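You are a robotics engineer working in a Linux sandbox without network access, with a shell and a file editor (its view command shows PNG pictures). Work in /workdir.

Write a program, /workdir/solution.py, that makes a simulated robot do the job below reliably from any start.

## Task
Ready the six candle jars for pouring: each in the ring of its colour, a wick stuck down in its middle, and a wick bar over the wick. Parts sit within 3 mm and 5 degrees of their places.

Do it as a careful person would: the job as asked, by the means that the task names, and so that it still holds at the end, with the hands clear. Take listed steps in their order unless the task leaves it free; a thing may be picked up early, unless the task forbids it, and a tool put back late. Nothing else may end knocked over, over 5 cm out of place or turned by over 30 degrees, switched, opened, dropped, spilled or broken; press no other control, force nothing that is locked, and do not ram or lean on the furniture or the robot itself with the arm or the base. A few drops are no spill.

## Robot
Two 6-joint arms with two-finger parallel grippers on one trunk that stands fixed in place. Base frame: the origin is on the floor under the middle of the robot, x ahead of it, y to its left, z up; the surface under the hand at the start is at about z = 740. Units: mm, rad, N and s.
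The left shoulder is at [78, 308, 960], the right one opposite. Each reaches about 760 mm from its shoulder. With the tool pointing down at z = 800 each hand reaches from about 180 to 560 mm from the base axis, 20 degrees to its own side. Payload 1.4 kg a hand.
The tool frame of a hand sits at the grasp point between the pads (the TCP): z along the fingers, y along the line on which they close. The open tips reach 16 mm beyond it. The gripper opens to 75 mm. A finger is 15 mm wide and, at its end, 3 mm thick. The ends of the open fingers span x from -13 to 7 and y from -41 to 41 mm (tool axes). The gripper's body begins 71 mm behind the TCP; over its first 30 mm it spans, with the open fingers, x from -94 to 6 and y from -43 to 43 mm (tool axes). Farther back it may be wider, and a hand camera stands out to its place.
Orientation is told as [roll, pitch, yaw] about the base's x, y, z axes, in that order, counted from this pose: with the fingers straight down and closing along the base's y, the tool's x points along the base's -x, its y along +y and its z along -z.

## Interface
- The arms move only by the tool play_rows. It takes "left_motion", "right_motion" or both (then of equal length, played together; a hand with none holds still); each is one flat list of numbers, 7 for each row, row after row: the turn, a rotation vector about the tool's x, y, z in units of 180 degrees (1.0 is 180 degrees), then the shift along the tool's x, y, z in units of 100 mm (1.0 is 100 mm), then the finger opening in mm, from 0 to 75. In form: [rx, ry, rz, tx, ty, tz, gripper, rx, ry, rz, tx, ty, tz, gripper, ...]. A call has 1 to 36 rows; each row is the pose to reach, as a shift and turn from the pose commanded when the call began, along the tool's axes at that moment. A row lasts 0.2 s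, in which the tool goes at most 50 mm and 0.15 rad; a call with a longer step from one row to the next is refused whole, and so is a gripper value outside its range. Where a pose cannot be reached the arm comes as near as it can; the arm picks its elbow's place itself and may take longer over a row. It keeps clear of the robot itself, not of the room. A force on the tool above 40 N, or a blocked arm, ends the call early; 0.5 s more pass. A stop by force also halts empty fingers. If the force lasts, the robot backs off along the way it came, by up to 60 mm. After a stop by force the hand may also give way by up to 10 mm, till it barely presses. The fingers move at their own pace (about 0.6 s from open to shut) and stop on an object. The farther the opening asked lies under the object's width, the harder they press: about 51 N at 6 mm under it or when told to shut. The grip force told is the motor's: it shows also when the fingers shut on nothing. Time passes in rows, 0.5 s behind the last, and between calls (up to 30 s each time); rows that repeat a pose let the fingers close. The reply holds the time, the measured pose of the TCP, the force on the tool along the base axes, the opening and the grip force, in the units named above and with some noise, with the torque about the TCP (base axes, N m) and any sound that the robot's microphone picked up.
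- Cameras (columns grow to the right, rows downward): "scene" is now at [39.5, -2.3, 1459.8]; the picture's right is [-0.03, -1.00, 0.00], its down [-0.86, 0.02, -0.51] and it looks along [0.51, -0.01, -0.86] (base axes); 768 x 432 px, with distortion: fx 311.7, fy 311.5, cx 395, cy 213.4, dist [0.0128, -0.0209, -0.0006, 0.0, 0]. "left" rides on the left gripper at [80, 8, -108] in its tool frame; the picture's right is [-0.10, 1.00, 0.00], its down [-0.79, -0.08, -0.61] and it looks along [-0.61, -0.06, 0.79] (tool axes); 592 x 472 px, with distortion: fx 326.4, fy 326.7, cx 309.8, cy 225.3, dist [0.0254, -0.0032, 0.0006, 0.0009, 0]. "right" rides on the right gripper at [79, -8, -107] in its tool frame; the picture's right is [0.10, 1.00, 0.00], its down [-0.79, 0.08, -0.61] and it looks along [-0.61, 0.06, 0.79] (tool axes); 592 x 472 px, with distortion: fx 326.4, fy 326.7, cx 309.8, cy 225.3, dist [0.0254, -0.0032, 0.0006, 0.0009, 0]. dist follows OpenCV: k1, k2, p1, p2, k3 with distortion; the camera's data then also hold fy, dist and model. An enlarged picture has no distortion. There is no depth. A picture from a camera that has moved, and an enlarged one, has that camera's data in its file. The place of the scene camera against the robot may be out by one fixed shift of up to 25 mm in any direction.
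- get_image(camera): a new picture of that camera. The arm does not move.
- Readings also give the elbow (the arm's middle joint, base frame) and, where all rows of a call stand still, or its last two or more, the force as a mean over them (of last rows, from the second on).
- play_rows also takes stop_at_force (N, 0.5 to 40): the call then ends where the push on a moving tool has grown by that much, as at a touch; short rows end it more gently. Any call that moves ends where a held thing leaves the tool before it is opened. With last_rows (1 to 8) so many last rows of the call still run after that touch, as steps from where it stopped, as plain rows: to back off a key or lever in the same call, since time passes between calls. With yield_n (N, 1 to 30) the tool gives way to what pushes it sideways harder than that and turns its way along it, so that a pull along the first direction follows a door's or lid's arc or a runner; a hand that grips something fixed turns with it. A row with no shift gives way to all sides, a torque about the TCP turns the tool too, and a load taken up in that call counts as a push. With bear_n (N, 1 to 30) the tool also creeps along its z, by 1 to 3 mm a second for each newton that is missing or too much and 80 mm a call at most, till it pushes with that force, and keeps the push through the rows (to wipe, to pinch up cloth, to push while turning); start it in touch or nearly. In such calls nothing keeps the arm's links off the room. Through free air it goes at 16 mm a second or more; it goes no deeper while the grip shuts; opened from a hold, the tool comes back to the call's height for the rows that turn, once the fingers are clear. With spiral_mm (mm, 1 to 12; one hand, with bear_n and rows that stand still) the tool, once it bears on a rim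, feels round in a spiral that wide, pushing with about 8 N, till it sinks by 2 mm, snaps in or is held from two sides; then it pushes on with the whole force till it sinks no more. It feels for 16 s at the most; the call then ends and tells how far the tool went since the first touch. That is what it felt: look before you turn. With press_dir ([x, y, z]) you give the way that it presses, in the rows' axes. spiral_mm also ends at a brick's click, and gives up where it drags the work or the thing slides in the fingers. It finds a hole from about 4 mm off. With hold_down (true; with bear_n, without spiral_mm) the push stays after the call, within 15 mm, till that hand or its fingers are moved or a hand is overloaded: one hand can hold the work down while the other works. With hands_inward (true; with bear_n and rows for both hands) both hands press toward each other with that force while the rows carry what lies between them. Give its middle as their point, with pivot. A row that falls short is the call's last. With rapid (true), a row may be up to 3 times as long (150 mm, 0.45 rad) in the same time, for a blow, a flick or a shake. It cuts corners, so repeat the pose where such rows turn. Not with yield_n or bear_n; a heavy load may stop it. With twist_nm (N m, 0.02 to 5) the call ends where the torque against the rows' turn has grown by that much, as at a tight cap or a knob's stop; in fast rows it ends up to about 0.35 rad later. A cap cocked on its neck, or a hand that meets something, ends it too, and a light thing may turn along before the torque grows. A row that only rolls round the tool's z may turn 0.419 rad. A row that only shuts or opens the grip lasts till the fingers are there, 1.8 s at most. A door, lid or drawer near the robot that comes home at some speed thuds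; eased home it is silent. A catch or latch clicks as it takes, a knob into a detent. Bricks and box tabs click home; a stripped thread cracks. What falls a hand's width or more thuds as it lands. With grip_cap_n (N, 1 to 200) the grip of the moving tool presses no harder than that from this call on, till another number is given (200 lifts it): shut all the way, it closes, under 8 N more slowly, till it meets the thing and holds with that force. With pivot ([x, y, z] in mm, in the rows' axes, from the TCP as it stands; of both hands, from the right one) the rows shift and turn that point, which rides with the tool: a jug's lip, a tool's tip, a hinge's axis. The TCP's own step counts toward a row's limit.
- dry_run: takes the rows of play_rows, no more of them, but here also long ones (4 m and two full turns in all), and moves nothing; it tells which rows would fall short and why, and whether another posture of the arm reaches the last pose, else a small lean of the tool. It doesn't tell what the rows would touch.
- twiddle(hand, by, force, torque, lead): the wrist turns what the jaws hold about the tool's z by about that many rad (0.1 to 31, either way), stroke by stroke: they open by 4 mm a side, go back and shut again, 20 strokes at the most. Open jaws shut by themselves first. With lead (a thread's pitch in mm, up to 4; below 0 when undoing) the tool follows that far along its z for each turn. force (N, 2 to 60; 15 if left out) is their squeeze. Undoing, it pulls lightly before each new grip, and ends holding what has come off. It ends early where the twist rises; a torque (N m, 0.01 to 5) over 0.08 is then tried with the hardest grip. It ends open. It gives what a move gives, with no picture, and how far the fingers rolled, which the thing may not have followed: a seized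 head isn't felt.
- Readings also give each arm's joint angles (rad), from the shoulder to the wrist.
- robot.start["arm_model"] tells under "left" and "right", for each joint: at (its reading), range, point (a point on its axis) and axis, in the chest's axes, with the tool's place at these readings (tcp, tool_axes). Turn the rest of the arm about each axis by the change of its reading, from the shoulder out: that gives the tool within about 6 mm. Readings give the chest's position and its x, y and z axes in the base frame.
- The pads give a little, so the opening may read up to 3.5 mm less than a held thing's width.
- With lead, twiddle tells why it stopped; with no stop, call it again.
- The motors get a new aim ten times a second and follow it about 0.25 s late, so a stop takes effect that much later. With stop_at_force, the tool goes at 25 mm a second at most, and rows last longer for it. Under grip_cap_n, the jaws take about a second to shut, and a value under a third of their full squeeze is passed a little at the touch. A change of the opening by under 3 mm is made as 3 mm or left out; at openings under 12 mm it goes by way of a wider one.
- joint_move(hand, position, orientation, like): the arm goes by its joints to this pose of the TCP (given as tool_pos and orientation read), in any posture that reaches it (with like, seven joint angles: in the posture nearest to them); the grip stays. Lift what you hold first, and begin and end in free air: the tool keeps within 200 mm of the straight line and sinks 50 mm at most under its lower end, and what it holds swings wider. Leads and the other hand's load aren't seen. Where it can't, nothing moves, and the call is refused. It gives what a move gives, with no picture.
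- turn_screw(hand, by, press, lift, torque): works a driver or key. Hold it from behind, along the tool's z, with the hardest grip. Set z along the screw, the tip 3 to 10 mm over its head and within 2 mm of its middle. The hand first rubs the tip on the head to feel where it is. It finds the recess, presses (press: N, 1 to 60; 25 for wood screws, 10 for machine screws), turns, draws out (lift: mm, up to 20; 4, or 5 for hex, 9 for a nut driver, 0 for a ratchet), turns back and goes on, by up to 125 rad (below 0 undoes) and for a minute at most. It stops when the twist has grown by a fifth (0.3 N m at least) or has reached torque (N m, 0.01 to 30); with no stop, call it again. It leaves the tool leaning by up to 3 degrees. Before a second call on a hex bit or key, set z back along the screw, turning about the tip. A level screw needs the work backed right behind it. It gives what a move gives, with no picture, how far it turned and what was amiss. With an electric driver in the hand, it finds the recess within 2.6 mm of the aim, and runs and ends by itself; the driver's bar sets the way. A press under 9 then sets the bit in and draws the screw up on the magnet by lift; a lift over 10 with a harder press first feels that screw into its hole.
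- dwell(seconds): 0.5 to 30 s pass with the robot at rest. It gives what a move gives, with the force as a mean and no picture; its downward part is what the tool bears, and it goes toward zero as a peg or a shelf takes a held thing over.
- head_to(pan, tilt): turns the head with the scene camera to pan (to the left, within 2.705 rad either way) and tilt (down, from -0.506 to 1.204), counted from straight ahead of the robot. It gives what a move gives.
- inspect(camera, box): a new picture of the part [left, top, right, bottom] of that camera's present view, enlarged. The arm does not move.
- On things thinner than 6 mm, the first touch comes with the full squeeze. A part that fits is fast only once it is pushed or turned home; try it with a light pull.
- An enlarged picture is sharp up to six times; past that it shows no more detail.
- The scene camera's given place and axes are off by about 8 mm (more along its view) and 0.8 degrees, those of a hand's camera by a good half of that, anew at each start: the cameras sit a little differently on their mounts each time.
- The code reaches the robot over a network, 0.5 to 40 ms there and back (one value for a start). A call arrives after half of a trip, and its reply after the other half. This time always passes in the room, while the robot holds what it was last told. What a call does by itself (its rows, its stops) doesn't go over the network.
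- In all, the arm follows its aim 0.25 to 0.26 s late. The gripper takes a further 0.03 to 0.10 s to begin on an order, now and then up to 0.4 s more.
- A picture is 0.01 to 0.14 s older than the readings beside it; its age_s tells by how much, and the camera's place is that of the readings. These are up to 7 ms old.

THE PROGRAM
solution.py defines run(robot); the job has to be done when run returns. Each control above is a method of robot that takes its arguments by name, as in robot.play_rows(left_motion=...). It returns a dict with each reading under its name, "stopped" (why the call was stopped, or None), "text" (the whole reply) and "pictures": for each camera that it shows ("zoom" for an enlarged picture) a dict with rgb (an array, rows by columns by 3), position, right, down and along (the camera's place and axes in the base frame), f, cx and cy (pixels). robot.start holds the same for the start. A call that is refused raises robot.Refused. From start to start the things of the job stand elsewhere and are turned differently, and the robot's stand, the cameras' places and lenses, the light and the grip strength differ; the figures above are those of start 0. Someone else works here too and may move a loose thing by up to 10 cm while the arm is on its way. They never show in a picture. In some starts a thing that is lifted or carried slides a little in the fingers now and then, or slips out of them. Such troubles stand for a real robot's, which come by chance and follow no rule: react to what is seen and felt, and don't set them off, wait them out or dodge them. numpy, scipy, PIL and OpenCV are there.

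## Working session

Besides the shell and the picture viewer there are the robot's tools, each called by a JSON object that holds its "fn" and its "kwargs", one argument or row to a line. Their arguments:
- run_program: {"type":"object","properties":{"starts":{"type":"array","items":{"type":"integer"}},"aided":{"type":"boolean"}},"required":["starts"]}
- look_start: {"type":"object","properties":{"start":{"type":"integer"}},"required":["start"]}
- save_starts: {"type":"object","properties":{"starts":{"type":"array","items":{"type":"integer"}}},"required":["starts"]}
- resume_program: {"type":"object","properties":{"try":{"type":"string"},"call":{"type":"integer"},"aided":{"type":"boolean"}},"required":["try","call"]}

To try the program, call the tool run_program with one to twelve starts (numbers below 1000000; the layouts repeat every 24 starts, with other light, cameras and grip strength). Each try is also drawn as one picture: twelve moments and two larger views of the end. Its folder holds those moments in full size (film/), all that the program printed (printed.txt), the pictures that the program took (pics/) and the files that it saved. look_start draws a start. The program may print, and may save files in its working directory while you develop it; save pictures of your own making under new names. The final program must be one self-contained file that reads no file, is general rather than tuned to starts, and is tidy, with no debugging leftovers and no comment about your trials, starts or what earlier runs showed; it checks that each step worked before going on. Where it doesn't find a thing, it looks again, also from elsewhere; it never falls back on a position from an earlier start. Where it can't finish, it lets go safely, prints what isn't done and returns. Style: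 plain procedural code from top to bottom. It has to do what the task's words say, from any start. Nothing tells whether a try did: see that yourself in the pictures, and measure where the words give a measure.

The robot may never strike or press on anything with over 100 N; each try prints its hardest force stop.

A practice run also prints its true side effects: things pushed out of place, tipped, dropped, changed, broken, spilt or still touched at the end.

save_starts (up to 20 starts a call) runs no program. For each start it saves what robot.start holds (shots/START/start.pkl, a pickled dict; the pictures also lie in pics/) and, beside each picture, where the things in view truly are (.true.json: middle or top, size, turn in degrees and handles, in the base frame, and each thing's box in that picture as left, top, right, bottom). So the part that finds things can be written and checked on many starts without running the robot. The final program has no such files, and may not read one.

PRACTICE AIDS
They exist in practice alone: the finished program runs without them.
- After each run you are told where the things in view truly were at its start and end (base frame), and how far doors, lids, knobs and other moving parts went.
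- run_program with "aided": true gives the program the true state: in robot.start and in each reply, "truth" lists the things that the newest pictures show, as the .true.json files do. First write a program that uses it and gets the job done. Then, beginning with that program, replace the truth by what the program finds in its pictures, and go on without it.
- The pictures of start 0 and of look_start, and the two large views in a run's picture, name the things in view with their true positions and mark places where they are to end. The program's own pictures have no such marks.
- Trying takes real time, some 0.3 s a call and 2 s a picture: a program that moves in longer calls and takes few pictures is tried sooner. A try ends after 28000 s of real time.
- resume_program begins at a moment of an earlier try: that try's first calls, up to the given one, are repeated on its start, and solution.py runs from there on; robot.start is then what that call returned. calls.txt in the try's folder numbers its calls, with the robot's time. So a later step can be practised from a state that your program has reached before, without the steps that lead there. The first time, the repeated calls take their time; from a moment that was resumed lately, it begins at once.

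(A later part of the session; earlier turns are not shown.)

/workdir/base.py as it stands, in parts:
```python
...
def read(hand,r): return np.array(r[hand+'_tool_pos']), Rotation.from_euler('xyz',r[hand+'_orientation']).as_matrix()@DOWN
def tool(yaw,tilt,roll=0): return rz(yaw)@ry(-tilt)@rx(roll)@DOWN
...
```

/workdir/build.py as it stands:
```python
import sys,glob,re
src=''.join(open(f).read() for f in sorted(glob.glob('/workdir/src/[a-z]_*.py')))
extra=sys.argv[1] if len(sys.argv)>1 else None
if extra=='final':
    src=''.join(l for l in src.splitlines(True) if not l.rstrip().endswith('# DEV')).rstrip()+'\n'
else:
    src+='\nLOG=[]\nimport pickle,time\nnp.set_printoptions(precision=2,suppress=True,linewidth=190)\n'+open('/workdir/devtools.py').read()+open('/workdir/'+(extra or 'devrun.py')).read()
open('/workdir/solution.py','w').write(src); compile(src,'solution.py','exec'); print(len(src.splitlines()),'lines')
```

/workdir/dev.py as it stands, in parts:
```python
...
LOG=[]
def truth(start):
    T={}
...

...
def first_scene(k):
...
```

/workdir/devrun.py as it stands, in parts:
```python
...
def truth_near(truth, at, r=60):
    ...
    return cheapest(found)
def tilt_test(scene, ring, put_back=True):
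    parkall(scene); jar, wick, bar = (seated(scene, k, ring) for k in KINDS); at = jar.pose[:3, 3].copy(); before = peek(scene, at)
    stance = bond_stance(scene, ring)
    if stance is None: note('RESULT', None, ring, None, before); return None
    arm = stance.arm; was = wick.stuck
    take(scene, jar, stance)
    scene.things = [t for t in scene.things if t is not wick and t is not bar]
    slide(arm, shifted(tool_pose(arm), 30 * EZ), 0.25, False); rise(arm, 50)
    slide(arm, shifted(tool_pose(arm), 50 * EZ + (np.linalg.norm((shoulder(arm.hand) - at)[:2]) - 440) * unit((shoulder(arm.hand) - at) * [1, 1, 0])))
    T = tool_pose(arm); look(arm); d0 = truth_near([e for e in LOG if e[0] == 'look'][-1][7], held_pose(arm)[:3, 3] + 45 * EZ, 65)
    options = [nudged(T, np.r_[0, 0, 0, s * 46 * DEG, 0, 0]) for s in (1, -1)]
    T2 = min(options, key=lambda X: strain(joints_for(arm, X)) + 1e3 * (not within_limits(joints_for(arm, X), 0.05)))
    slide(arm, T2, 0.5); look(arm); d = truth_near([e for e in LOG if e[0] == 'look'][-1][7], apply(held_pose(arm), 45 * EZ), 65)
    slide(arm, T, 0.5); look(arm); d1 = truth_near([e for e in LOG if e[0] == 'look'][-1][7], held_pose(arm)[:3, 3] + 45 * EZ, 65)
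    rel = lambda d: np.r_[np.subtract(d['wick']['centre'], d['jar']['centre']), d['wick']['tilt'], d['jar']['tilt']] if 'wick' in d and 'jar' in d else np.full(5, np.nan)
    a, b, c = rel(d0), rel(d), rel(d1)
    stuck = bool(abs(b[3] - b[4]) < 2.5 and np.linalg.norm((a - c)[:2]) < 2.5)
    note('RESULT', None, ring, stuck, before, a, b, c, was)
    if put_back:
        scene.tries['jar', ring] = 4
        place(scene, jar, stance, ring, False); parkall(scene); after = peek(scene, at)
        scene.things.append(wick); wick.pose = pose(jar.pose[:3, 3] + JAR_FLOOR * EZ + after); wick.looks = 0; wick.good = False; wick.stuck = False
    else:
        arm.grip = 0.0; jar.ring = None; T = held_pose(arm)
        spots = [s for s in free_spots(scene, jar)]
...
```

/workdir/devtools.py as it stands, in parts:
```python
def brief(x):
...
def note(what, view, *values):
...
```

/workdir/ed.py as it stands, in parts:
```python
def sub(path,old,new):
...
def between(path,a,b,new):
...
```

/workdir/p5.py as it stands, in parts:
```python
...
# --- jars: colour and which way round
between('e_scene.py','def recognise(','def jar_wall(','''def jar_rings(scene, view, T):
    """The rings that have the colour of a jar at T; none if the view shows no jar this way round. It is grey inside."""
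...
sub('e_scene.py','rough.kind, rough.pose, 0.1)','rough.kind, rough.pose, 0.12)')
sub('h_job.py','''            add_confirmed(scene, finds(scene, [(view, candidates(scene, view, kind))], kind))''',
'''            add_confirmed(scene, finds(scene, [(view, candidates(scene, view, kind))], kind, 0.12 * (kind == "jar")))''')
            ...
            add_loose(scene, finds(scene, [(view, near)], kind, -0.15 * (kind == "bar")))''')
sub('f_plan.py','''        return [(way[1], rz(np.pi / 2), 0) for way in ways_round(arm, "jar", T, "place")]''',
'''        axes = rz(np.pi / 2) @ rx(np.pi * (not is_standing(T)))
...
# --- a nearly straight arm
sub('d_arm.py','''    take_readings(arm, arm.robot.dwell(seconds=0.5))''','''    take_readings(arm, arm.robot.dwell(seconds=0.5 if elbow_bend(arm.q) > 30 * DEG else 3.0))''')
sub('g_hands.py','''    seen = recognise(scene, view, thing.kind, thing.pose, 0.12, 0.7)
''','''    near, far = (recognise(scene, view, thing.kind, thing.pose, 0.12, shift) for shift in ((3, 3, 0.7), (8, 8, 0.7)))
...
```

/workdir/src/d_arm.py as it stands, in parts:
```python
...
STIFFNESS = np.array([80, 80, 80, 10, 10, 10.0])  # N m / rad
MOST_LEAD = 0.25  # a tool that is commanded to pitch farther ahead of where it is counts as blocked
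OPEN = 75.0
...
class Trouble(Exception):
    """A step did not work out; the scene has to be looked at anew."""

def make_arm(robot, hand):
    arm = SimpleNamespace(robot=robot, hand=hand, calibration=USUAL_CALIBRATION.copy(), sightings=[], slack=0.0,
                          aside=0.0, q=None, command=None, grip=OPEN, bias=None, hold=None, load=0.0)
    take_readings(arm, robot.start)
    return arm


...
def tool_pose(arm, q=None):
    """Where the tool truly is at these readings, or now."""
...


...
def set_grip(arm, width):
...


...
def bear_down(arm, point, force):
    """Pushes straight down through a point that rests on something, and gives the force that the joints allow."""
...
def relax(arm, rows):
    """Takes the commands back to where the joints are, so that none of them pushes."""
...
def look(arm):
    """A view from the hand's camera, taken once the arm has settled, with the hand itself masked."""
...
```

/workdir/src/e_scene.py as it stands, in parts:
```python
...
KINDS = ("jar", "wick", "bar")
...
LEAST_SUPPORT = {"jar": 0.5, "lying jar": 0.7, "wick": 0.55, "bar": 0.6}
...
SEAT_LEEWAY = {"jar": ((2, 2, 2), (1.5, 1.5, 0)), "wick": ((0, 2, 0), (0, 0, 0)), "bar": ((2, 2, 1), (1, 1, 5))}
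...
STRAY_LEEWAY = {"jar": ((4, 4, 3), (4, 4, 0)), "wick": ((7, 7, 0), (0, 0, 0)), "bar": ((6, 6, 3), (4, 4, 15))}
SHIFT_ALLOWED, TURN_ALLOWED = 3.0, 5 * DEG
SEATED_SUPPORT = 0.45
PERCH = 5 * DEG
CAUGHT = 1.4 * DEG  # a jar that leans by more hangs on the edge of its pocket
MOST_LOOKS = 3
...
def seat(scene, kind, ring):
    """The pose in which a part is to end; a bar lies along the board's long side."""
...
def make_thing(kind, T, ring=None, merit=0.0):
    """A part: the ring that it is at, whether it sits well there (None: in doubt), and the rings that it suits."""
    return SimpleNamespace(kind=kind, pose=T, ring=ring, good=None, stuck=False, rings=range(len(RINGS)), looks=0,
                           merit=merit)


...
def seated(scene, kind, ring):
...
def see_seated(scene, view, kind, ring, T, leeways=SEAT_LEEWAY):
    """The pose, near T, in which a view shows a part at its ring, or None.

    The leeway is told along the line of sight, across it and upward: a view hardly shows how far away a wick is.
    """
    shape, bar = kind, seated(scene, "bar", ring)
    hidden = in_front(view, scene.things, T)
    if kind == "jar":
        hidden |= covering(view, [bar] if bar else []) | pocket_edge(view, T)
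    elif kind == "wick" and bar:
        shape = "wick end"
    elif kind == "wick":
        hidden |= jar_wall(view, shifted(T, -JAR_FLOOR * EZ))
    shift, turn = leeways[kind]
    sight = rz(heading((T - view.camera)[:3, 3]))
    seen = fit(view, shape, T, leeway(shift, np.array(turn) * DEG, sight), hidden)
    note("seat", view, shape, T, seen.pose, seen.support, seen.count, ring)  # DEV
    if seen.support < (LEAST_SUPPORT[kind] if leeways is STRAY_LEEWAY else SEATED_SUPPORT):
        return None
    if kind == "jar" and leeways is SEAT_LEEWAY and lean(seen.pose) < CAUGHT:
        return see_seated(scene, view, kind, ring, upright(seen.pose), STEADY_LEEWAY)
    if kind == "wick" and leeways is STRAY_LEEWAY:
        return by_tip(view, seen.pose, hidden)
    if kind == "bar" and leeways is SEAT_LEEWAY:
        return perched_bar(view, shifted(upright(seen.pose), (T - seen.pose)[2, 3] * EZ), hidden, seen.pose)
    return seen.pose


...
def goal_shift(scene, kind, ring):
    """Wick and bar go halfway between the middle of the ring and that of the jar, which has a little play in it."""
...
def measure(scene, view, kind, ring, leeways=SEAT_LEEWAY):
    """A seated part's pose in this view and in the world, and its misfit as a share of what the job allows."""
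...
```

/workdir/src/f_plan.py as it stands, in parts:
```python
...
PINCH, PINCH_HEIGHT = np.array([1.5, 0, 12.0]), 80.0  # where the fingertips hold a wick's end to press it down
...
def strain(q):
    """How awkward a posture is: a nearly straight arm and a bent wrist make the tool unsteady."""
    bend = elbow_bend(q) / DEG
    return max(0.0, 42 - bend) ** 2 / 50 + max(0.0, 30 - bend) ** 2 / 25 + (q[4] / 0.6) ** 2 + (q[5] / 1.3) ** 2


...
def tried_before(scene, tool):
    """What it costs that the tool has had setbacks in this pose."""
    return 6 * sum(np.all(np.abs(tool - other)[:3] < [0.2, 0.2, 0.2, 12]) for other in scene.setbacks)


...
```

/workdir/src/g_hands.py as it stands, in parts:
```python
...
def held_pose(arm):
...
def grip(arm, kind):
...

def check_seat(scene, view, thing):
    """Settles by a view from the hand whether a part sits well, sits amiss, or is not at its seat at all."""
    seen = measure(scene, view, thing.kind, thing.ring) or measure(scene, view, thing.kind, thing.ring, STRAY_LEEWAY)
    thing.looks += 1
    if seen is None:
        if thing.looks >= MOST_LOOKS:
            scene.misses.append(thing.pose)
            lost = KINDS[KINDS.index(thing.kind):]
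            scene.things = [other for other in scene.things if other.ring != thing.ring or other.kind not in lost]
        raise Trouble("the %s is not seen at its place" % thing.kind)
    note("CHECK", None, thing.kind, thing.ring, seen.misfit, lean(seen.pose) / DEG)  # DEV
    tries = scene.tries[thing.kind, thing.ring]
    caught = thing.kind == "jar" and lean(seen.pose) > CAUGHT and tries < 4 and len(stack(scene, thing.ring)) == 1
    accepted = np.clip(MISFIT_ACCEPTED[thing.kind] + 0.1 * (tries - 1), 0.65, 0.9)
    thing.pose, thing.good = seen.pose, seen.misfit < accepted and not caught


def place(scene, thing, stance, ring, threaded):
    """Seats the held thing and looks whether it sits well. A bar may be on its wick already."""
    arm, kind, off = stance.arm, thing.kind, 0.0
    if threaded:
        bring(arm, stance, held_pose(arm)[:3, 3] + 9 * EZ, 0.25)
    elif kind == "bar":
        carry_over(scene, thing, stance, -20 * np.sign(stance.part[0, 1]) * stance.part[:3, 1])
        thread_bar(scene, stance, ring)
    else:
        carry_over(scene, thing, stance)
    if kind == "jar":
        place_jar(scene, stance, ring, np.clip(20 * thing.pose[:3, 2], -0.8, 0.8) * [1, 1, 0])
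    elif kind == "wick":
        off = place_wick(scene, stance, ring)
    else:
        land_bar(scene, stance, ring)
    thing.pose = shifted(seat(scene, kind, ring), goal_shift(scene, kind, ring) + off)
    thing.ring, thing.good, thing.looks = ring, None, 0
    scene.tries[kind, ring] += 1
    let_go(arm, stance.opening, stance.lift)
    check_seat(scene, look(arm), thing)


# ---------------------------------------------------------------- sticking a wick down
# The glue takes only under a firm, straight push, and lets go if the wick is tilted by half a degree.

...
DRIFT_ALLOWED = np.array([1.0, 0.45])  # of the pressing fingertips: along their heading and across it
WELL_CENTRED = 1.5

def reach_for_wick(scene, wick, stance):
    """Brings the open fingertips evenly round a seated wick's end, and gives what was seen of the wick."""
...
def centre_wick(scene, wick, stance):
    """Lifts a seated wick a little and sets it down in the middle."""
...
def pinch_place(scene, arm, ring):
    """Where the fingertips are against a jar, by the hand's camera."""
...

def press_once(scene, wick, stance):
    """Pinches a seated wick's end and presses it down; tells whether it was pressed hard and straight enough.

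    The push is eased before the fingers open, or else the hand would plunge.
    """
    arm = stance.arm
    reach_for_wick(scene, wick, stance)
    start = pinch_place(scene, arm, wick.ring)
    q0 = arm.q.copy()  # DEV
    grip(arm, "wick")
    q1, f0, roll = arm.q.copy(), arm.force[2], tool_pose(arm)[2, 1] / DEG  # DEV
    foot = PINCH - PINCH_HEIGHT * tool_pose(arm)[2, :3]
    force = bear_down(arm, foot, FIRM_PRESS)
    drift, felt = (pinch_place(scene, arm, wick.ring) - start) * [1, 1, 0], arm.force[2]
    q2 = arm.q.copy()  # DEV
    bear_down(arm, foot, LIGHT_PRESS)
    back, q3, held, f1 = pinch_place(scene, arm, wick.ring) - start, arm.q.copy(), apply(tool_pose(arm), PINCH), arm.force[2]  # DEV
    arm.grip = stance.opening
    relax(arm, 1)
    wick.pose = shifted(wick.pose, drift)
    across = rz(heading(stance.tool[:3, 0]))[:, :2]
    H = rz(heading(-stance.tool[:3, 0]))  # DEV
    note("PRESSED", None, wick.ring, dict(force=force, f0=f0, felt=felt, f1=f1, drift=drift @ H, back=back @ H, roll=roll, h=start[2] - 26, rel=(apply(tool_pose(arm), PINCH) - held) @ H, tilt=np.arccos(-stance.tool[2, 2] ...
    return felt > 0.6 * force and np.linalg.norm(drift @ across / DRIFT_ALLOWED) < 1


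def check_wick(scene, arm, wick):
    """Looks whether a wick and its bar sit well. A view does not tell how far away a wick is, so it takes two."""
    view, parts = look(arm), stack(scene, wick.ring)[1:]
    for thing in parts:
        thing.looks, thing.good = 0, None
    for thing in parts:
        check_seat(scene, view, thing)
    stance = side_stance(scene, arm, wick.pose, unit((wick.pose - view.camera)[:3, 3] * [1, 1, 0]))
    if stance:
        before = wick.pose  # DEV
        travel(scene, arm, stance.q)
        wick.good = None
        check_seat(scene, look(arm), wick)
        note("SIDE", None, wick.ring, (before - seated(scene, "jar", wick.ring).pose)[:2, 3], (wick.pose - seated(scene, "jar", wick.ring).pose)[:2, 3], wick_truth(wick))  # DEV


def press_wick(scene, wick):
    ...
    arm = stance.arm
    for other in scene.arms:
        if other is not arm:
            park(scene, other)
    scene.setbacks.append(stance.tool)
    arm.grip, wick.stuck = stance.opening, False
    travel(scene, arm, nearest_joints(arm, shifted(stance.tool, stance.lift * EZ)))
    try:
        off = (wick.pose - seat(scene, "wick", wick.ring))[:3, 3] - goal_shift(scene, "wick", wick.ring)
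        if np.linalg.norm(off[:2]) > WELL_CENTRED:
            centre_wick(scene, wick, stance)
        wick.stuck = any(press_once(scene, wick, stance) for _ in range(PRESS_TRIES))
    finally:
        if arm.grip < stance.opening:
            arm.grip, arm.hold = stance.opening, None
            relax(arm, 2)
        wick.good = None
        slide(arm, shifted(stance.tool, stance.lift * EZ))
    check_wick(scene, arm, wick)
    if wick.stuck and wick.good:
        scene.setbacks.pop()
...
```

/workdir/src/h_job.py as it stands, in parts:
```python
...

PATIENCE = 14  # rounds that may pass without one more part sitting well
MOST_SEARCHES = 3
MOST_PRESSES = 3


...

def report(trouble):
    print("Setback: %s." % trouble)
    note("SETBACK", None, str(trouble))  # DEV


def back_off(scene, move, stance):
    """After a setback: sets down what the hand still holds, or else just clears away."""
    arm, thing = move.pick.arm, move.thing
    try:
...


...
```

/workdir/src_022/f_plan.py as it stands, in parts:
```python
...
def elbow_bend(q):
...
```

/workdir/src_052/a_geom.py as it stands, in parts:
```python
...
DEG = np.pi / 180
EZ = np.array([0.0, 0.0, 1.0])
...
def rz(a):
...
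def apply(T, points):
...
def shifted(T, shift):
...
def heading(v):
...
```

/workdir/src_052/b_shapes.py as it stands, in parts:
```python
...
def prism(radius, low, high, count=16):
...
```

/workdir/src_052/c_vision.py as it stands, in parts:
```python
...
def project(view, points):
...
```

```bash
cd /workdir && python3 t80.py 053_start55 1160 1190 | cut -c1-190
```

```text
1160.5 r at [ 555.7 -203.7  839.7] cmd [ 560.3 -202.8  841.9] lead [  0   1  -6 -11   0   0] F [-3.0 -0.4 -0.5] w 1.4 
1161.2 r at [ 556.1 -203.1  840.2] cmd [ 560.7 -202.6  842.1] lead [ -1   1  -5 -13   0   0] F [-4.6 -0.1 -0.6] w 1.4 
1161.9 r at [ 557.2 -203.1  840.2] cmd [ 561.1 -201.9  842.5] lead [  1  -1  -5 -10  -1   0] F [-4.0 -1.4 -1.2] w 1.4 
     aimed None 0.23 [ 1.2  0.4  2.9]
1163.1 r at [ 557.0 -204.8  836.7] cmd [ 555.8 -203.4  831.0] lead [ 4 15 -5  3 -1  0] F [-10.9  -1.9   1.3] w 1.4 
     sunk None [ 0.2  0.3 -0.6] 0.21
     CENTRED None 2 [-1.9  1.1  0.0] [ 0.2  0.3 -0.6]
1164.2 r at [ 557.5 -204.0  836.9] cmd [ 555.8 -203.4  831.0] lead [ 2 14 -3  3  0  0] F [-0.8 -0.7  0.6] w 17.3 
1165.3 r at [ 553.0 -205.5  839.1] cmd [ 556.4 -203.7  853.5] lead [  1 -30   0  -1   0 -12] F [ 1.6  1.0 -2.7] w 17.3 
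1167.5 r at [ 557.2 -204.6  840.0] cmd [ 560.9 -205.0  843.9] lead [  0  -4  -5  -5  -9 -11] F [-3.4 -1.3 -1.7] w 17.3 
1168.6 r at [ 558.2 -204.2  842.3] cmd [ 559.5 -203.9  843.4] lead [ 1 -3  3 -8 -2 -4] F [-1.9 -0.9  0.0] w 17.3 
     at wick None [ 1.5  0.9  3.0] 0.11
1169.4 r at [ 557.2 -204.6  842.3] cmd [ 558.2 -204.5  845.1] lead [ 1 -3 -5  3 -3  6] F [-3.9  0.2 -1.5] w 17.3 
1170.3 r at [ 557.1 -203.9  843.1] cmd [ 560.1 -205.5  846.0] lead [-2 -2 -6 -2 -8 -5] F [ 1.0  1.5 -1.7] w 17.3 
1171.2 r at [ 558.0 -203.1  842.0] cmd [ 556.9 -203.8  836.0] lead [-1 16 -6  5 -1  0] F [-0.3 -0.8  1.1] w 17.3 
1172.4 r at [ 560.0 -203.3  843.7] cmd [ 560.1 -202.4  844.6] lead [ 1 -1 -2  2  0 -4] F [ 1.7  0.1 -0.3] w 17.3 
     at wick None [ 3.4  1.2  4.5] 0.29
1173.1 r at [ 556.5 -203.7  843.5] cmd [ 558.1 -203.9  845.3] lead [ 0 -1 -4 -1 -1  5] F [-4.3 -1.1 -0.3] w 17.3 
1173.8 r at [ 558.5 -203.6  844.9] cmd [ 561.5 -202.4  846.8] lead [ 1 -1 -3 -9  0  0] F [-3.3 -1.1 -0.6] w 17.3 
1174.5 r at [ 558.5 -203.8  845.8] cmd [ 558.9 -203.7  847.0] lead [ 1 -2 -1  1 -2  3] F [-4.4 -0.5 -1.6] w 17.3 
1175.7 r at [ 557.7 -204.2  841.4] cmd [ 557.5 -203.9  835.1] lead [ 1 17 -7  1  0  0] F [-2.0 -0.6  0.7] w 17.3 
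1176.8 r at [ 558.8 -203.2  844.5] cmd [ 559.6 -203.6  843.1] lead [-1  2  3 -7  0 -2] F [ 2.4  0.0  0.5] w 17.3 
     at wick None [ 2.2  1.1  5.2] 0.05
1177.6 r at [ 556.5 -204.9  843.7] cmd [ 558.1 -203.5  845.6] lead [ 3  0 -6  0 -2  3] F [-7.6 -0.7 -1.9] w 17.3 
1178.5 r at [ 559.2 -204.5  845.2] cmd [ 561.9 -205.2  846.3] lead [-2  0 -2 -7 -3 -9] F [-3.0 -1.1 -1.1] w 17.3 
1179.2 r at [ 558.4 -203.1  845.0] cmd [ 558.7 -203.3  846.4] lead [-1  0 -6  7 -1 -9] F [-2.9 -2.0 -1.1] w 17.3 
1180.2 r at [ 558.3 -202.5  845.2] cmd [ 559.8 -201.5  846.7] lead [ 0  0 -6 -1  8 11] F [-3.6 -1.9 -0.6] w 17.3 
1181.3 r at [ 557.8 -202.8  839.6] cmd [ 557.3 -202.6  834.3] lead [ 1 15 -7  4 -1 -2] F [-4.7 -0.5  0.7] w 17.3 
1182.4 r at [ 559.3 -203.8  842.0] cmd [ 559.7 -202.2  841.2] lead [ 3  2  1 -5  0 -2] F [-9.6 -2.0 -1.1] w 17.3 
     at wick None [ 2.5  1.2  2.8] 0.06
1183.4 r at [ 557.8 -204.0  842.7] cmd [ 557.9 -205.3  842.9] lead [  0   1  -3   4 -10 -10] F [-1.7  0.0 -0.4] w 17.3 
1184.3 r at [ 558.4 -204.2  841.9] cmd [ 557.3 -204.0  834.2] lead [ 2 20 -7  3 -4 -2] F [-4.5 -0.8 -0.7] w 17.3 
1185.4 r at [ 560.4 -203.8  843.1] cmd [ 560.0 -203.6  842.6] lead [ 0  0  3 -1  0 -2] F [ 3.1  0.9  0.3] w 17.3 
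     at wick None [ 3.5  2.1  3.8] 0.42
1186.2 r at [ 557.4 -205.4  842.3] cmd [ 558.1 -206.1  842.9] lead [ 0  2 -6  5 -6 -9] F [-1.5 -1.5 -0.7] w 17.3 
1187.1 r at [ 557.9 -203.1  841.0] cmd [ 556.8 -205.4  833.3] lead [-4 20 -6  5 -1 -2] F [-7.0 -1.2  0.6] w 17.3 
1188.2 r at [ 560.0 -202.8  841.9] cmd [ 559.4 -202.5  841.1] lead [ 1  2 -2  4  0 -2] F [ 5.2  1.9  0.8] w 17.3 
     at wick None [ 3.5  1.0  2.6] 0.07
```

```bash
cd /workdir && cp -r src src_053 && cat > p6.py <<'E'
from ed import *
sub('d_arm.py','MOST_LEAD = 0.25','MOST_LEAD = 0.29')
sub('e_scene.py','SEATED_SUPPORT = 0.45\n','SEATED_SUPPORT = {"jar": 0.45, "wick": 0.3, "bar": 0.45}\n')
sub('e_scene.py','''    elif kind == "wick" and bar:
''','''    elif kind == "wick" and (bar or leeways is SEAT_LEEWAY):
''')
sub('e_scene.py','(LEAST_SUPPORT[kind] if leeways is STRAY_LEEWAY else SEATED_SUPPORT)','(LEAST_SUPPORT if leeways is STRAY_LEEWAY else SEATED_SUPPORT)[kind]')
sub('e_scene.py','''looks=0,
                           merit=merit)''','''looks=0,
                           unseen=0, merit=merit)''')
sub('f_plan.py','''    return max(0.0, 42 - bend) ** 2 / 50 + max(0.0, 30 - bend) ** 2 / 25 + (q[4] / 0.6) ** 2 + (q[5] / 1.3) ** 2''',
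'''    stretch = np.maximum(0.0, np.array([42, 30, 25]) - bend) ** 2 @ [0.02, 0.04, 0.4]
    return stretch + (q[4] / 0.6) ** 2 + (q[5] / 1.3) ** 2''')
sub('f_plan.py','return 6 * sum(np.all','return 8 * sum(np.all')
between('g_hands.py','def check_seat(','    note("CHECK"','''def write_off(scene, thing):
    """Gives up a part that is not at its seat, with what was on it. A wick may show again once its bar is off."""
    if thing.kind == "wick" and seated(scene, "bar", thing.ring):
        thing.good, thing.unseen = False, 1
        scene.tries["press", thing.ring] = MOST_PRESSES
    else:
        scene.misses.append(thing.pose)
        lost = KINDS[KINDS.index(thing.kind):]
        scene.things = [other for other in scene.things if other.ring != thing.ring or other.kind not in lost]


def check_seat(scene, view, thing):
    """Settles by a view from the hand whether a part sits well, sits amiss, or is not at its seat at all."""
    seen = measure(scene, view, thing.kind, thing.ring) or measure(scene, view, thing.kind, thing.ring, STRAY_LEEWAY)
    thing.looks += 1
    thing.unseen = 0 if seen else thing.unseen + 1
    if seen is None:
        if thing.unseen >= MOST_LOOKS:
            write_off(scene, thing)
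        raise Trouble("the %s is not seen at its place" % thing.kind)
''')
sub('g_hands.py','''    thing.ring, thing.good, thing.looks = ring, None, 0
    scene.tries[kind, ring] += 1
''','''    thing.ring, thing.good, thing.looks, thing.unseen = ring, None, 0, 0
    scene.tries[kind, ring] += 1
    scene.tries["press", ring] = 0
''')
between('g_hands.py','# The glue takes only','WELL_CENTRED =','''# The glue takes only under a firm, straight push, and a nudge at the wick's end can undo it.

FIRM_PRESS, PRESS_TRIES = 15.0, 3
MOST_PRESSES = 3  # rounds of pressing, after which a wick that does not sit well is taken out again
DRIFT_ALLOWED = np.array([2.5, 1.2])  # of the pressing fingertips: along their heading and across it
''')
sub('h_job.py','MOST_PRESSES = 3\n','')
sub('h_job.py','PATIENCE = 14','PATIENCE = 20')
between('g_hands.py','def press_once(','def check_wick(','''def press_once(scene, wick, stance):
    """Pinches a seated wick's end and presses it down; tells whether it was pressed hard and straight enough.

    The fingers open just as the push ends: joints that relax under a held wick would tilt it.
    """
    arm = stance.arm
    reach_for_wick(scene, wick, stance)
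    start = pinch_place(scene, arm, wick.ring)
    q0 = arm.q.copy()  # DEV
    grip(arm, "wick")
    force = bear_down(arm, PINCH - PINCH_HEIGHT * tool_pose(arm)[2, :3], FIRM_PRESS)
    drift, felt = (pinch_place(scene, arm, wick.ring) - start) * [1, 1, 0], arm.force[2]
    held, H = apply(tool_pose(arm), PINCH), rz(heading(-stance.tool[:3, 0]))  # DEV
    wick.pose, arm.grip = shifted(wick.pose, drift / 2), stance.opening
    try:
        relax(arm, 1)
    except Trouble as trouble:
        report(trouble)
        set_grip(arm, stance.opening)
        return False
    note("PRESSED", None, wick.ring, dict(force=force, felt=felt, drift=drift @ H, h=start[2] - 26, rel=(apply(tool_pose(arm), PINCH) - held) @ H, tilt=np.arccos(-stance.tool[2, 2]) / DEG, bend=elbow_bend(q0) / DEG, hand=arm.hand))  # DEV
    across = rz(heading(stance.tool[:3, 0]))[:, :2]
    return felt > 0.6 * force and np.linalg.norm(drift @ across / DRIFT_ALLOWED) < 1


''')
sub('g_hands.py','''        off = (wick.pose - seat(scene, "wick", wick.ring))[:3, 3] - goal_shift(scene, "wick", wick.ring)
        if np.linalg.norm(off[:2]) > WELL_CENTRED:
            centre_wick(scene, wick, stance)
        wick.stuck = any(press_once(scene, wick, stance) for _ in range(PRESS_TRIES))
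''','''        for _ in range(PRESS_TRIES):
            off = (wick.pose - seat(scene, "wick", wick.ring))[:3, 3] - goal_shift(scene, "wick", wick.ring)
            if np.linalg.norm(off[:2]) > WELL_CENTRED:
                centre_wick(scene, wick, stance)
            wick.stuck = press_once(scene, wick, stance)
            if wick.stuck:
                break
''')
between('h_job.py','def report(','def back_off(','')
sub('d_arm.py','''def make_arm(''','''def report(trouble):
    print("Setback: %s." % trouble)
    note("SETBACK", None, str(trouble))  # DEV


def make_arm(''')
E
cat ed.py; python3 p6.py && python3 build.py && python3 lint.py | grep -v "unused local"; diff <(cat src_053/*.py) <(cat src/*.py) | head -150
```

```text
def sub(path,old,new):
    path='/workdir/src/'+path; s=open(path).read(); assert s.count(old)==1,(path,old,s.count(old)); open(path,'w').write(s.replace(old,new))
def between(path,a,b,new):
    path='/workdir/src/'+path; s=open(path).read(); i=s.index(a); j=s.index(b,i) if b else len(s); open(path,'w').write(s[:i]+new+s[j:])
2337 lines
unused: []
long lines: [614, 747, 1218, 2003, 2021, 2090, 2180, 2181, 2223, 2228, 2243, 2288, 2289, 2292, 2299, 2300, 2303, 2304, 2305, 2312, 2316, 2317, 2322]
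519c519
< MOST_LEAD = 0.25  # a tool that is commanded to pitch farther ahead of where it is counts as blocked
---
> MOST_LEAD = 0.29  # a tool that is commanded to pitch farther ahead of where it is counts as blocked
527a528,532
> def report(trouble):
>     print("Setback: %s." % trouble)
>     note("SETBACK", None, str(trouble))  # DEV
> 
> 
820c825
< SEATED_SUPPORT = 0.45
---
> SEATED_SUPPORT = {"jar": 0.45, "wick": 0.3, "bar": 0.45}
838c843
<                            merit=merit)
---
>                            unseen=0, merit=merit)
1107c1112
<     elif kind == "wick" and bar:
---
>     elif kind == "wick" and (bar or leeways is SEAT_LEEWAY):
1115c1120
<     if seen.support < (LEAST_SUPPORT[kind] if leeways is STRAY_LEEWAY else SEATED_SUPPORT):
---
>     if seen.support < (LEAST_SUPPORT if leeways is STRAY_LEEWAY else SEATED_SUPPORT)[kind]:
1298c1303,1304
<     return max(0.0, 42 - bend) ** 2 / 50 + max(0.0, 30 - bend) ** 2 / 25 + (q[4] / 0.6) ** 2 + (q[5] / 1.3) ** 2
---
>     stretch = np.maximum(0.0, np.array([42, 30, 25]) - bend) ** 2 @ [0.02, 0.04, 0.4]
>     return stretch + (q[4] / 0.6) ** 2 + (q[5] / 1.3) ** 2
1335c1341
<     return 6 * sum(np.all(np.abs(tool - other)[:3] < [0.2, 0.2, 0.2, 12]) for other in scene.setbacks)
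---
>     return 8 * sum(np.all(np.abs(tool - other)[:3] < [0.2, 0.2, 0.2, 12]) for other in scene.setbacks)
1873a1880,1890
> def write_off(scene, thing):
>     """Gives up a part that is not at its seat, with what was on it. A wick may show again once its bar is off."""
>     if thing.kind == "wick" and seated(scene, "bar", thing.ring):
>         thing.good, thing.unseen = False, 1
>         scene.tries["press", thing.ring] = MOST_PRESSES
>     else:
>         scene.misses.append(thing.pose)
>         lost = KINDS[KINDS.index(thing.kind):]
>         scene.things = [other for other in scene.things if other.ring != thing.ring or other.kind not in lost]
> 
> 
1877a1895
>     thing.unseen = 0 if seen else thing.unseen + 1
1879,1882c1897,1898
<         if thing.looks >= MOST_LOOKS:
<             scene.misses.append(thing.pose)
<             lost = KINDS[KINDS.index(thing.kind):]
<             scene.things = [other for other in scene.things if other.ring != thing.ring or other.kind not in lost]
---
>         if thing.unseen >= MOST_LOOKS:
>             write_off(scene, thing)
1908c1924
<     thing.ring, thing.good, thing.looks = ring, None, 0
---
>     thing.ring, thing.good, thing.looks, thing.unseen = ring, None, 0, 0
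1909a1926
>     scene.tries["press", ring] = 0
1915c1932
< # The glue takes only under a firm, straight push, and lets go if the wick is tilted by half a degree.
---
> # The glue takes only under a firm, straight push, and a nudge at the wick's end can undo it.
1917,1918c1934,1936
< FIRM_PRESS, LIGHT_PRESS, PRESS_TRIES = 13.0, 6.0, 4
< DRIFT_ALLOWED = np.array([1.0, 0.45])  # of the pressing fingertips: along their heading and across it
---
> FIRM_PRESS, PRESS_TRIES = 15.0, 3
> MOST_PRESSES = 3  # rounds of pressing, after which a wick that does not sit well is taken out again
> DRIFT_ALLOWED = np.array([2.5, 1.2])  # of the pressing fingertips: along their heading and across it
1968c1986
<     The push is eased before the fingers open, or else the hand would plunge.
---
>     The fingers open just as the push ends: joints that relax under a held wick would tilt it.
1975,1977c1993
<     q1, f0, roll = arm.q.copy(), arm.force[2], tool_pose(arm)[2, 1] / DEG  # DEV
<     foot = PINCH - PINCH_HEIGHT * tool_pose(arm)[2, :3]
<     force = bear_down(arm, foot, FIRM_PRESS)
---
>     force = bear_down(arm, PINCH - PINCH_HEIGHT * tool_pose(arm)[2, :3], FIRM_PRESS)
1979,1984c1995,2003
<     q2 = arm.q.copy()  # DEV
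<     bear_down(arm, foot, LIGHT_PRESS)
<     back, q3, held, f1 = pinch_place(scene, arm, wick.ring) - start, arm.q.copy(), apply(tool_pose(arm), PINCH), arm.force[2]  # DEV
<     arm.grip = stance.opening
<     relax(arm, 1)
<     wick.pose = shifted(wick.pose, drift)
---
>     held, H = apply(tool_pose(arm), PINCH), rz(heading(-stance.tool[:3, 0]))  # DEV
>     wick.pose, arm.grip = shifted(wick.pose, drift / 2), stance.opening
>     try:
>         relax(arm, 1)
>     except Trouble as trouble:
>         report(trouble)
>         set_grip(arm, stance.opening)
>         return False
>     note("PRESSED", None, wick.ring, dict(force=force, felt=felt, drift=drift @ H, h=start[2] - 26, rel=(apply(tool_pose(arm), PINCH) - held) @ H, tilt=np.arccos(-stance.tool[2, 2]) / DEG, bend=elbow_bend(q0) / DEG, hand=arm.hand))  # DEV
1986,1987d2004
<     H = rz(heading(-stance.tool[:3, 0]))  # DEV
<     note("PRESSED", None, wick.ring, dict(force=force, f0=f0, felt=felt, f1=f1, drift=drift @ H, back=back @ H, roll=roll, h=start[2] - 26, rel=(apply(tool_pose(arm), PINCH) - held) @ H, tilt=np.arccos(-stance.tool[2, 2]) / DEG, bend=elbow_bend(q0) / DEG, grip=(q1 - q0) * 1e3, dq=(q2 - q1) * 1e3, dq2=(q3 - q2) * 1e3, dq3=(arm.q - q3) * 1e3, q=q0, hand=arm.hand))  # DEV
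2021,2024c2038,2044
<         off = (wick.pose - seat(scene, "wick", wick.ring))[:3, 3] - goal_shift(scene, "wick", wick.ring)
<         if np.linalg.norm(off[:2]) > WELL_CENTRED:
<             centre_wick(scene, wick, stance)
<         wick.stuck = any(press_once(scene, wick, stance) for _ in range(PRESS_TRIES))
---
>         for _ in range(PRESS_TRIES):
>             off = (wick.pose - seat(scene, "wick", wick.ring))[:3, 3] - goal_shift(scene, "wick", wick.ring)
>             if np.linalg.norm(off[:2]) > WELL_CENTRED:
>                 centre_wick(scene, wick, stance)
>             wick.stuck = press_once(scene, wick, stance)
>             if wick.stuck:
>                 break
2039c2059
< PATIENCE = 14  # rounds that may pass without one more part sitting well
---
> PATIENCE = 20  # rounds that may pass without one more part sitting well
2041d2060
< MOST_PRESSES = 3
2053,2057d2071
< 
< 
< def report(trouble):
<     print("Setback: %s." % trouble)
<     note("SETBACK", None, str(trouble))  # DEV
```

```bash
cd /workdir && cat > p7.py <<'E'
s=open('/workdir/devrun.py').read()
s=s.replace("def tilt_test(","""def held_truth(arm):
    view = look(arm); T = held_pose(arm); size = np.array(view.masked.shape[::-1])
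    pixels = project(view, apply(T, prism(12, 45, 75)))
    low = np.clip(pixels.min(0), 0, size - 61); high = np.clip(np.maximum(pixels.max(0), low + 60), 0, size - 1)
    d = truth_near([e for e in LOG if e[0] == 'look'][-1][7], apply(T, 45 * EZ), 65)
    if 'wick' not in d or 'jar' not in d:
        d.update(truth_near(arm.robot.inspect(camera=arm.hand, box=[int(v) for v in (*low, *high)]).get('truth'), apply(T, 45 * EZ), 65))
    return d
def tilt_test(""")
s=s.replace("T = tool_pose(arm); look(arm); d0 = truth_near([e for e in LOG if e[0] == 'look'][-1][7], held_pose(arm)[:3, 3] + 45 * EZ, 65)","T = tool_pose(arm); d0 = held_truth(arm)")
s=s.replace("look(arm); d = truth_near([e for e in LOG if e[0] == 'look'][-1][7], apply(held_pose(arm), 45 * EZ), 65)","d = held_truth(arm)")
s=s.replace("look(arm); d1 = truth_near([e for e in LOG if e[0] == 'look'][-1][7], held_pose(arm)[:3, 3] + 45 * EZ, 65)","d1 = held_truth(arm)")
s=s.replace("    stuck = bool(abs(b[3] - b[4]) < 2.5 and np.linalg.norm((a - c)[:2]) < 2.5)","    stuck = None if np.isnan(a + b + c).any() else bool(abs(b[3] - b[4]) < 2.5 and np.linalg.norm((a - c)[:2]) < 2.5)")
open('/workdir/devrun.py','w').write(s)
E
python3 p7.py; grep -n held_truth devrun.py | cut -c1-120; cat t60.py; python3 build.py
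(time python3 t60.py full brief 0 1 2 3 4 5 6 7 8 9 10 11 > v/r1.txt) 2>&1 | grep real & (python3 t60.py full brief 12 13 14 15 16 17 18 19 20 21 22 23 > v/r2.txt); wait; cat v/r1.txt v/r2.txt | cut -c1-250
```

```text
47:def held_truth(arm):
64:    T = tool_pose(arm); d0 = held_truth(arm)
67:    slide(arm, T2, 0.5); d = held_truth(arm)
68:    slide(arm, T, 0.5); d1 = held_truth(arm)
from dev import *
from multiprocessing import Pool
def plan(k):
    s=first_scene(k); out=[]; t0=time.process_time()
    if DX is not None:
        tr=truth(k); off=np.median([min(((t.pose[:2,3]-x['centre'][:2]) for x in tr if 'tab' in x['name']),key=np.linalg.norm) for t in s.things if t.kind=='wick'],axis=0)
        for a in s.arms: a.calibration=USUAL_CALIBRATION.copy(); a.calibration[:2]=off+[DX,0]; a.calibration[8]=DX/4.2*DEG
    if not FULL: fill(s)
    for n in range(40):
        m=(preparing_move(s) if open_rings(s,'jar') else None) or next(filter(None,(next_move(s,kk) for kk in KINDS)),None)
        if m is None: break
        t=m.thing; arm=m.pick.arm; arm.q=parked(arm); arm.grip=m.pick.opening
        tl=round(np.arccos(-m.pick.tool[2,2])/DEG); bend=elbow_bend(joints_for(arm,m.pick.tool))/DEG
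        if m.place is None: out.append('TURN:%d/t%do%db%d'%(m.pick.cost,tl,m.pick.hold[2] if m.pick.hold else -1,bend)); t.pose=m.pick.part; s.setbacks.append(m.pick.tool); continue
        roll=lean(m.place.part)/DEG
        if m.ring is None: out.append('%s-%s:%d/t%do%db%d'%(t.kind[0],arm.hand[0],m.pick.cost,tl,m.pick.hold[2],bend))
        else: out.append('%s%s%s:%d+%d%s'%(t.kind[0],m.ring,arm.hand[0],m.pick.cost,m.place.cost,'r%d'%round(roll) if roll>1 else ''))
        if m.ring is None: t.pose=m.place.part
        else: t.pose,t.ring,t.good=seat(s,t.kind,m.ring),m.ring,True
    if BRIEF: return '%d:%d%s'%(k,sum(bool(t.good) for t in s.things),''.join(' [%s %s]'%(t.kind,t.pose[:2,3].round()) for t in s.things if not t.good and t.kind==next(kk for kk in KINDS if open_rings(s,kk))))+''.join(' %s%s'%(kk,open_rings(s,kk)) for kk in KINDS if open_rings(s,kk))
    return '%d %.0fs %d %s'%(k,time.process_time()-t0,sum(bool(t.good) for t in s.things),' '.join(out))
FULL='full' in sys.argv; DX=next((float(a[3:]) for a in sys.argv if a.startswith('dx=')),None); BRIEF='brief' in sys.argv
ks=[int(a) for a in sys.argv[1:] if a.isdigit()] or range(24)
with Pool(2) as p:
    for line in p.imap(plan,ks): print(line)
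2345 lines
real	6m37.999s
0:18
1:18
2:18
3:18
4:18
5:18
6:18
7:18
8:18
9:18
10:18
11:18
12:15 jar[5]
13:18
14:18
15:18
16:18
17:18
18:18
19:18
20:18
21:18
22:18
23:18
```

```bash
cd /workdir && python3 - <<'E'
from dev import *
s=first_scene(12)
for t in s.things:
    if t.kind=='jar': print(brief(t.pose),t.rings)
print([(t['name'],t['centre']) for t in truth(12) if t['name'].endswith('jar')])
E
```

```text
[313.5 105.8 740. ]/0.0/0.0 range(0, 6)
[540.7 420.  740. ]/0.0/0.0 range(0, 6)
[766.6 400.9 740. ]/0.0/0.0 range(0, 6)
[347.5 268.8 740. ]/0.0/0.0 range(0, 6)
[517.4 313.8 740. ]/0.0/0.0 range(0, 6)
[('candle jar', [517.0, 314.0, 770.0]), ('candle jar', [347.0, 268.0, 770.0]), ('candle jar', [765.0, 402.0, 770.0]), ('candle jar', [539.0, 420.0, 770.0]), ('candle jar', [232.0, 283.0, 770.0]), ('candle jar', [314.0, 105.0, 770.0])]
```

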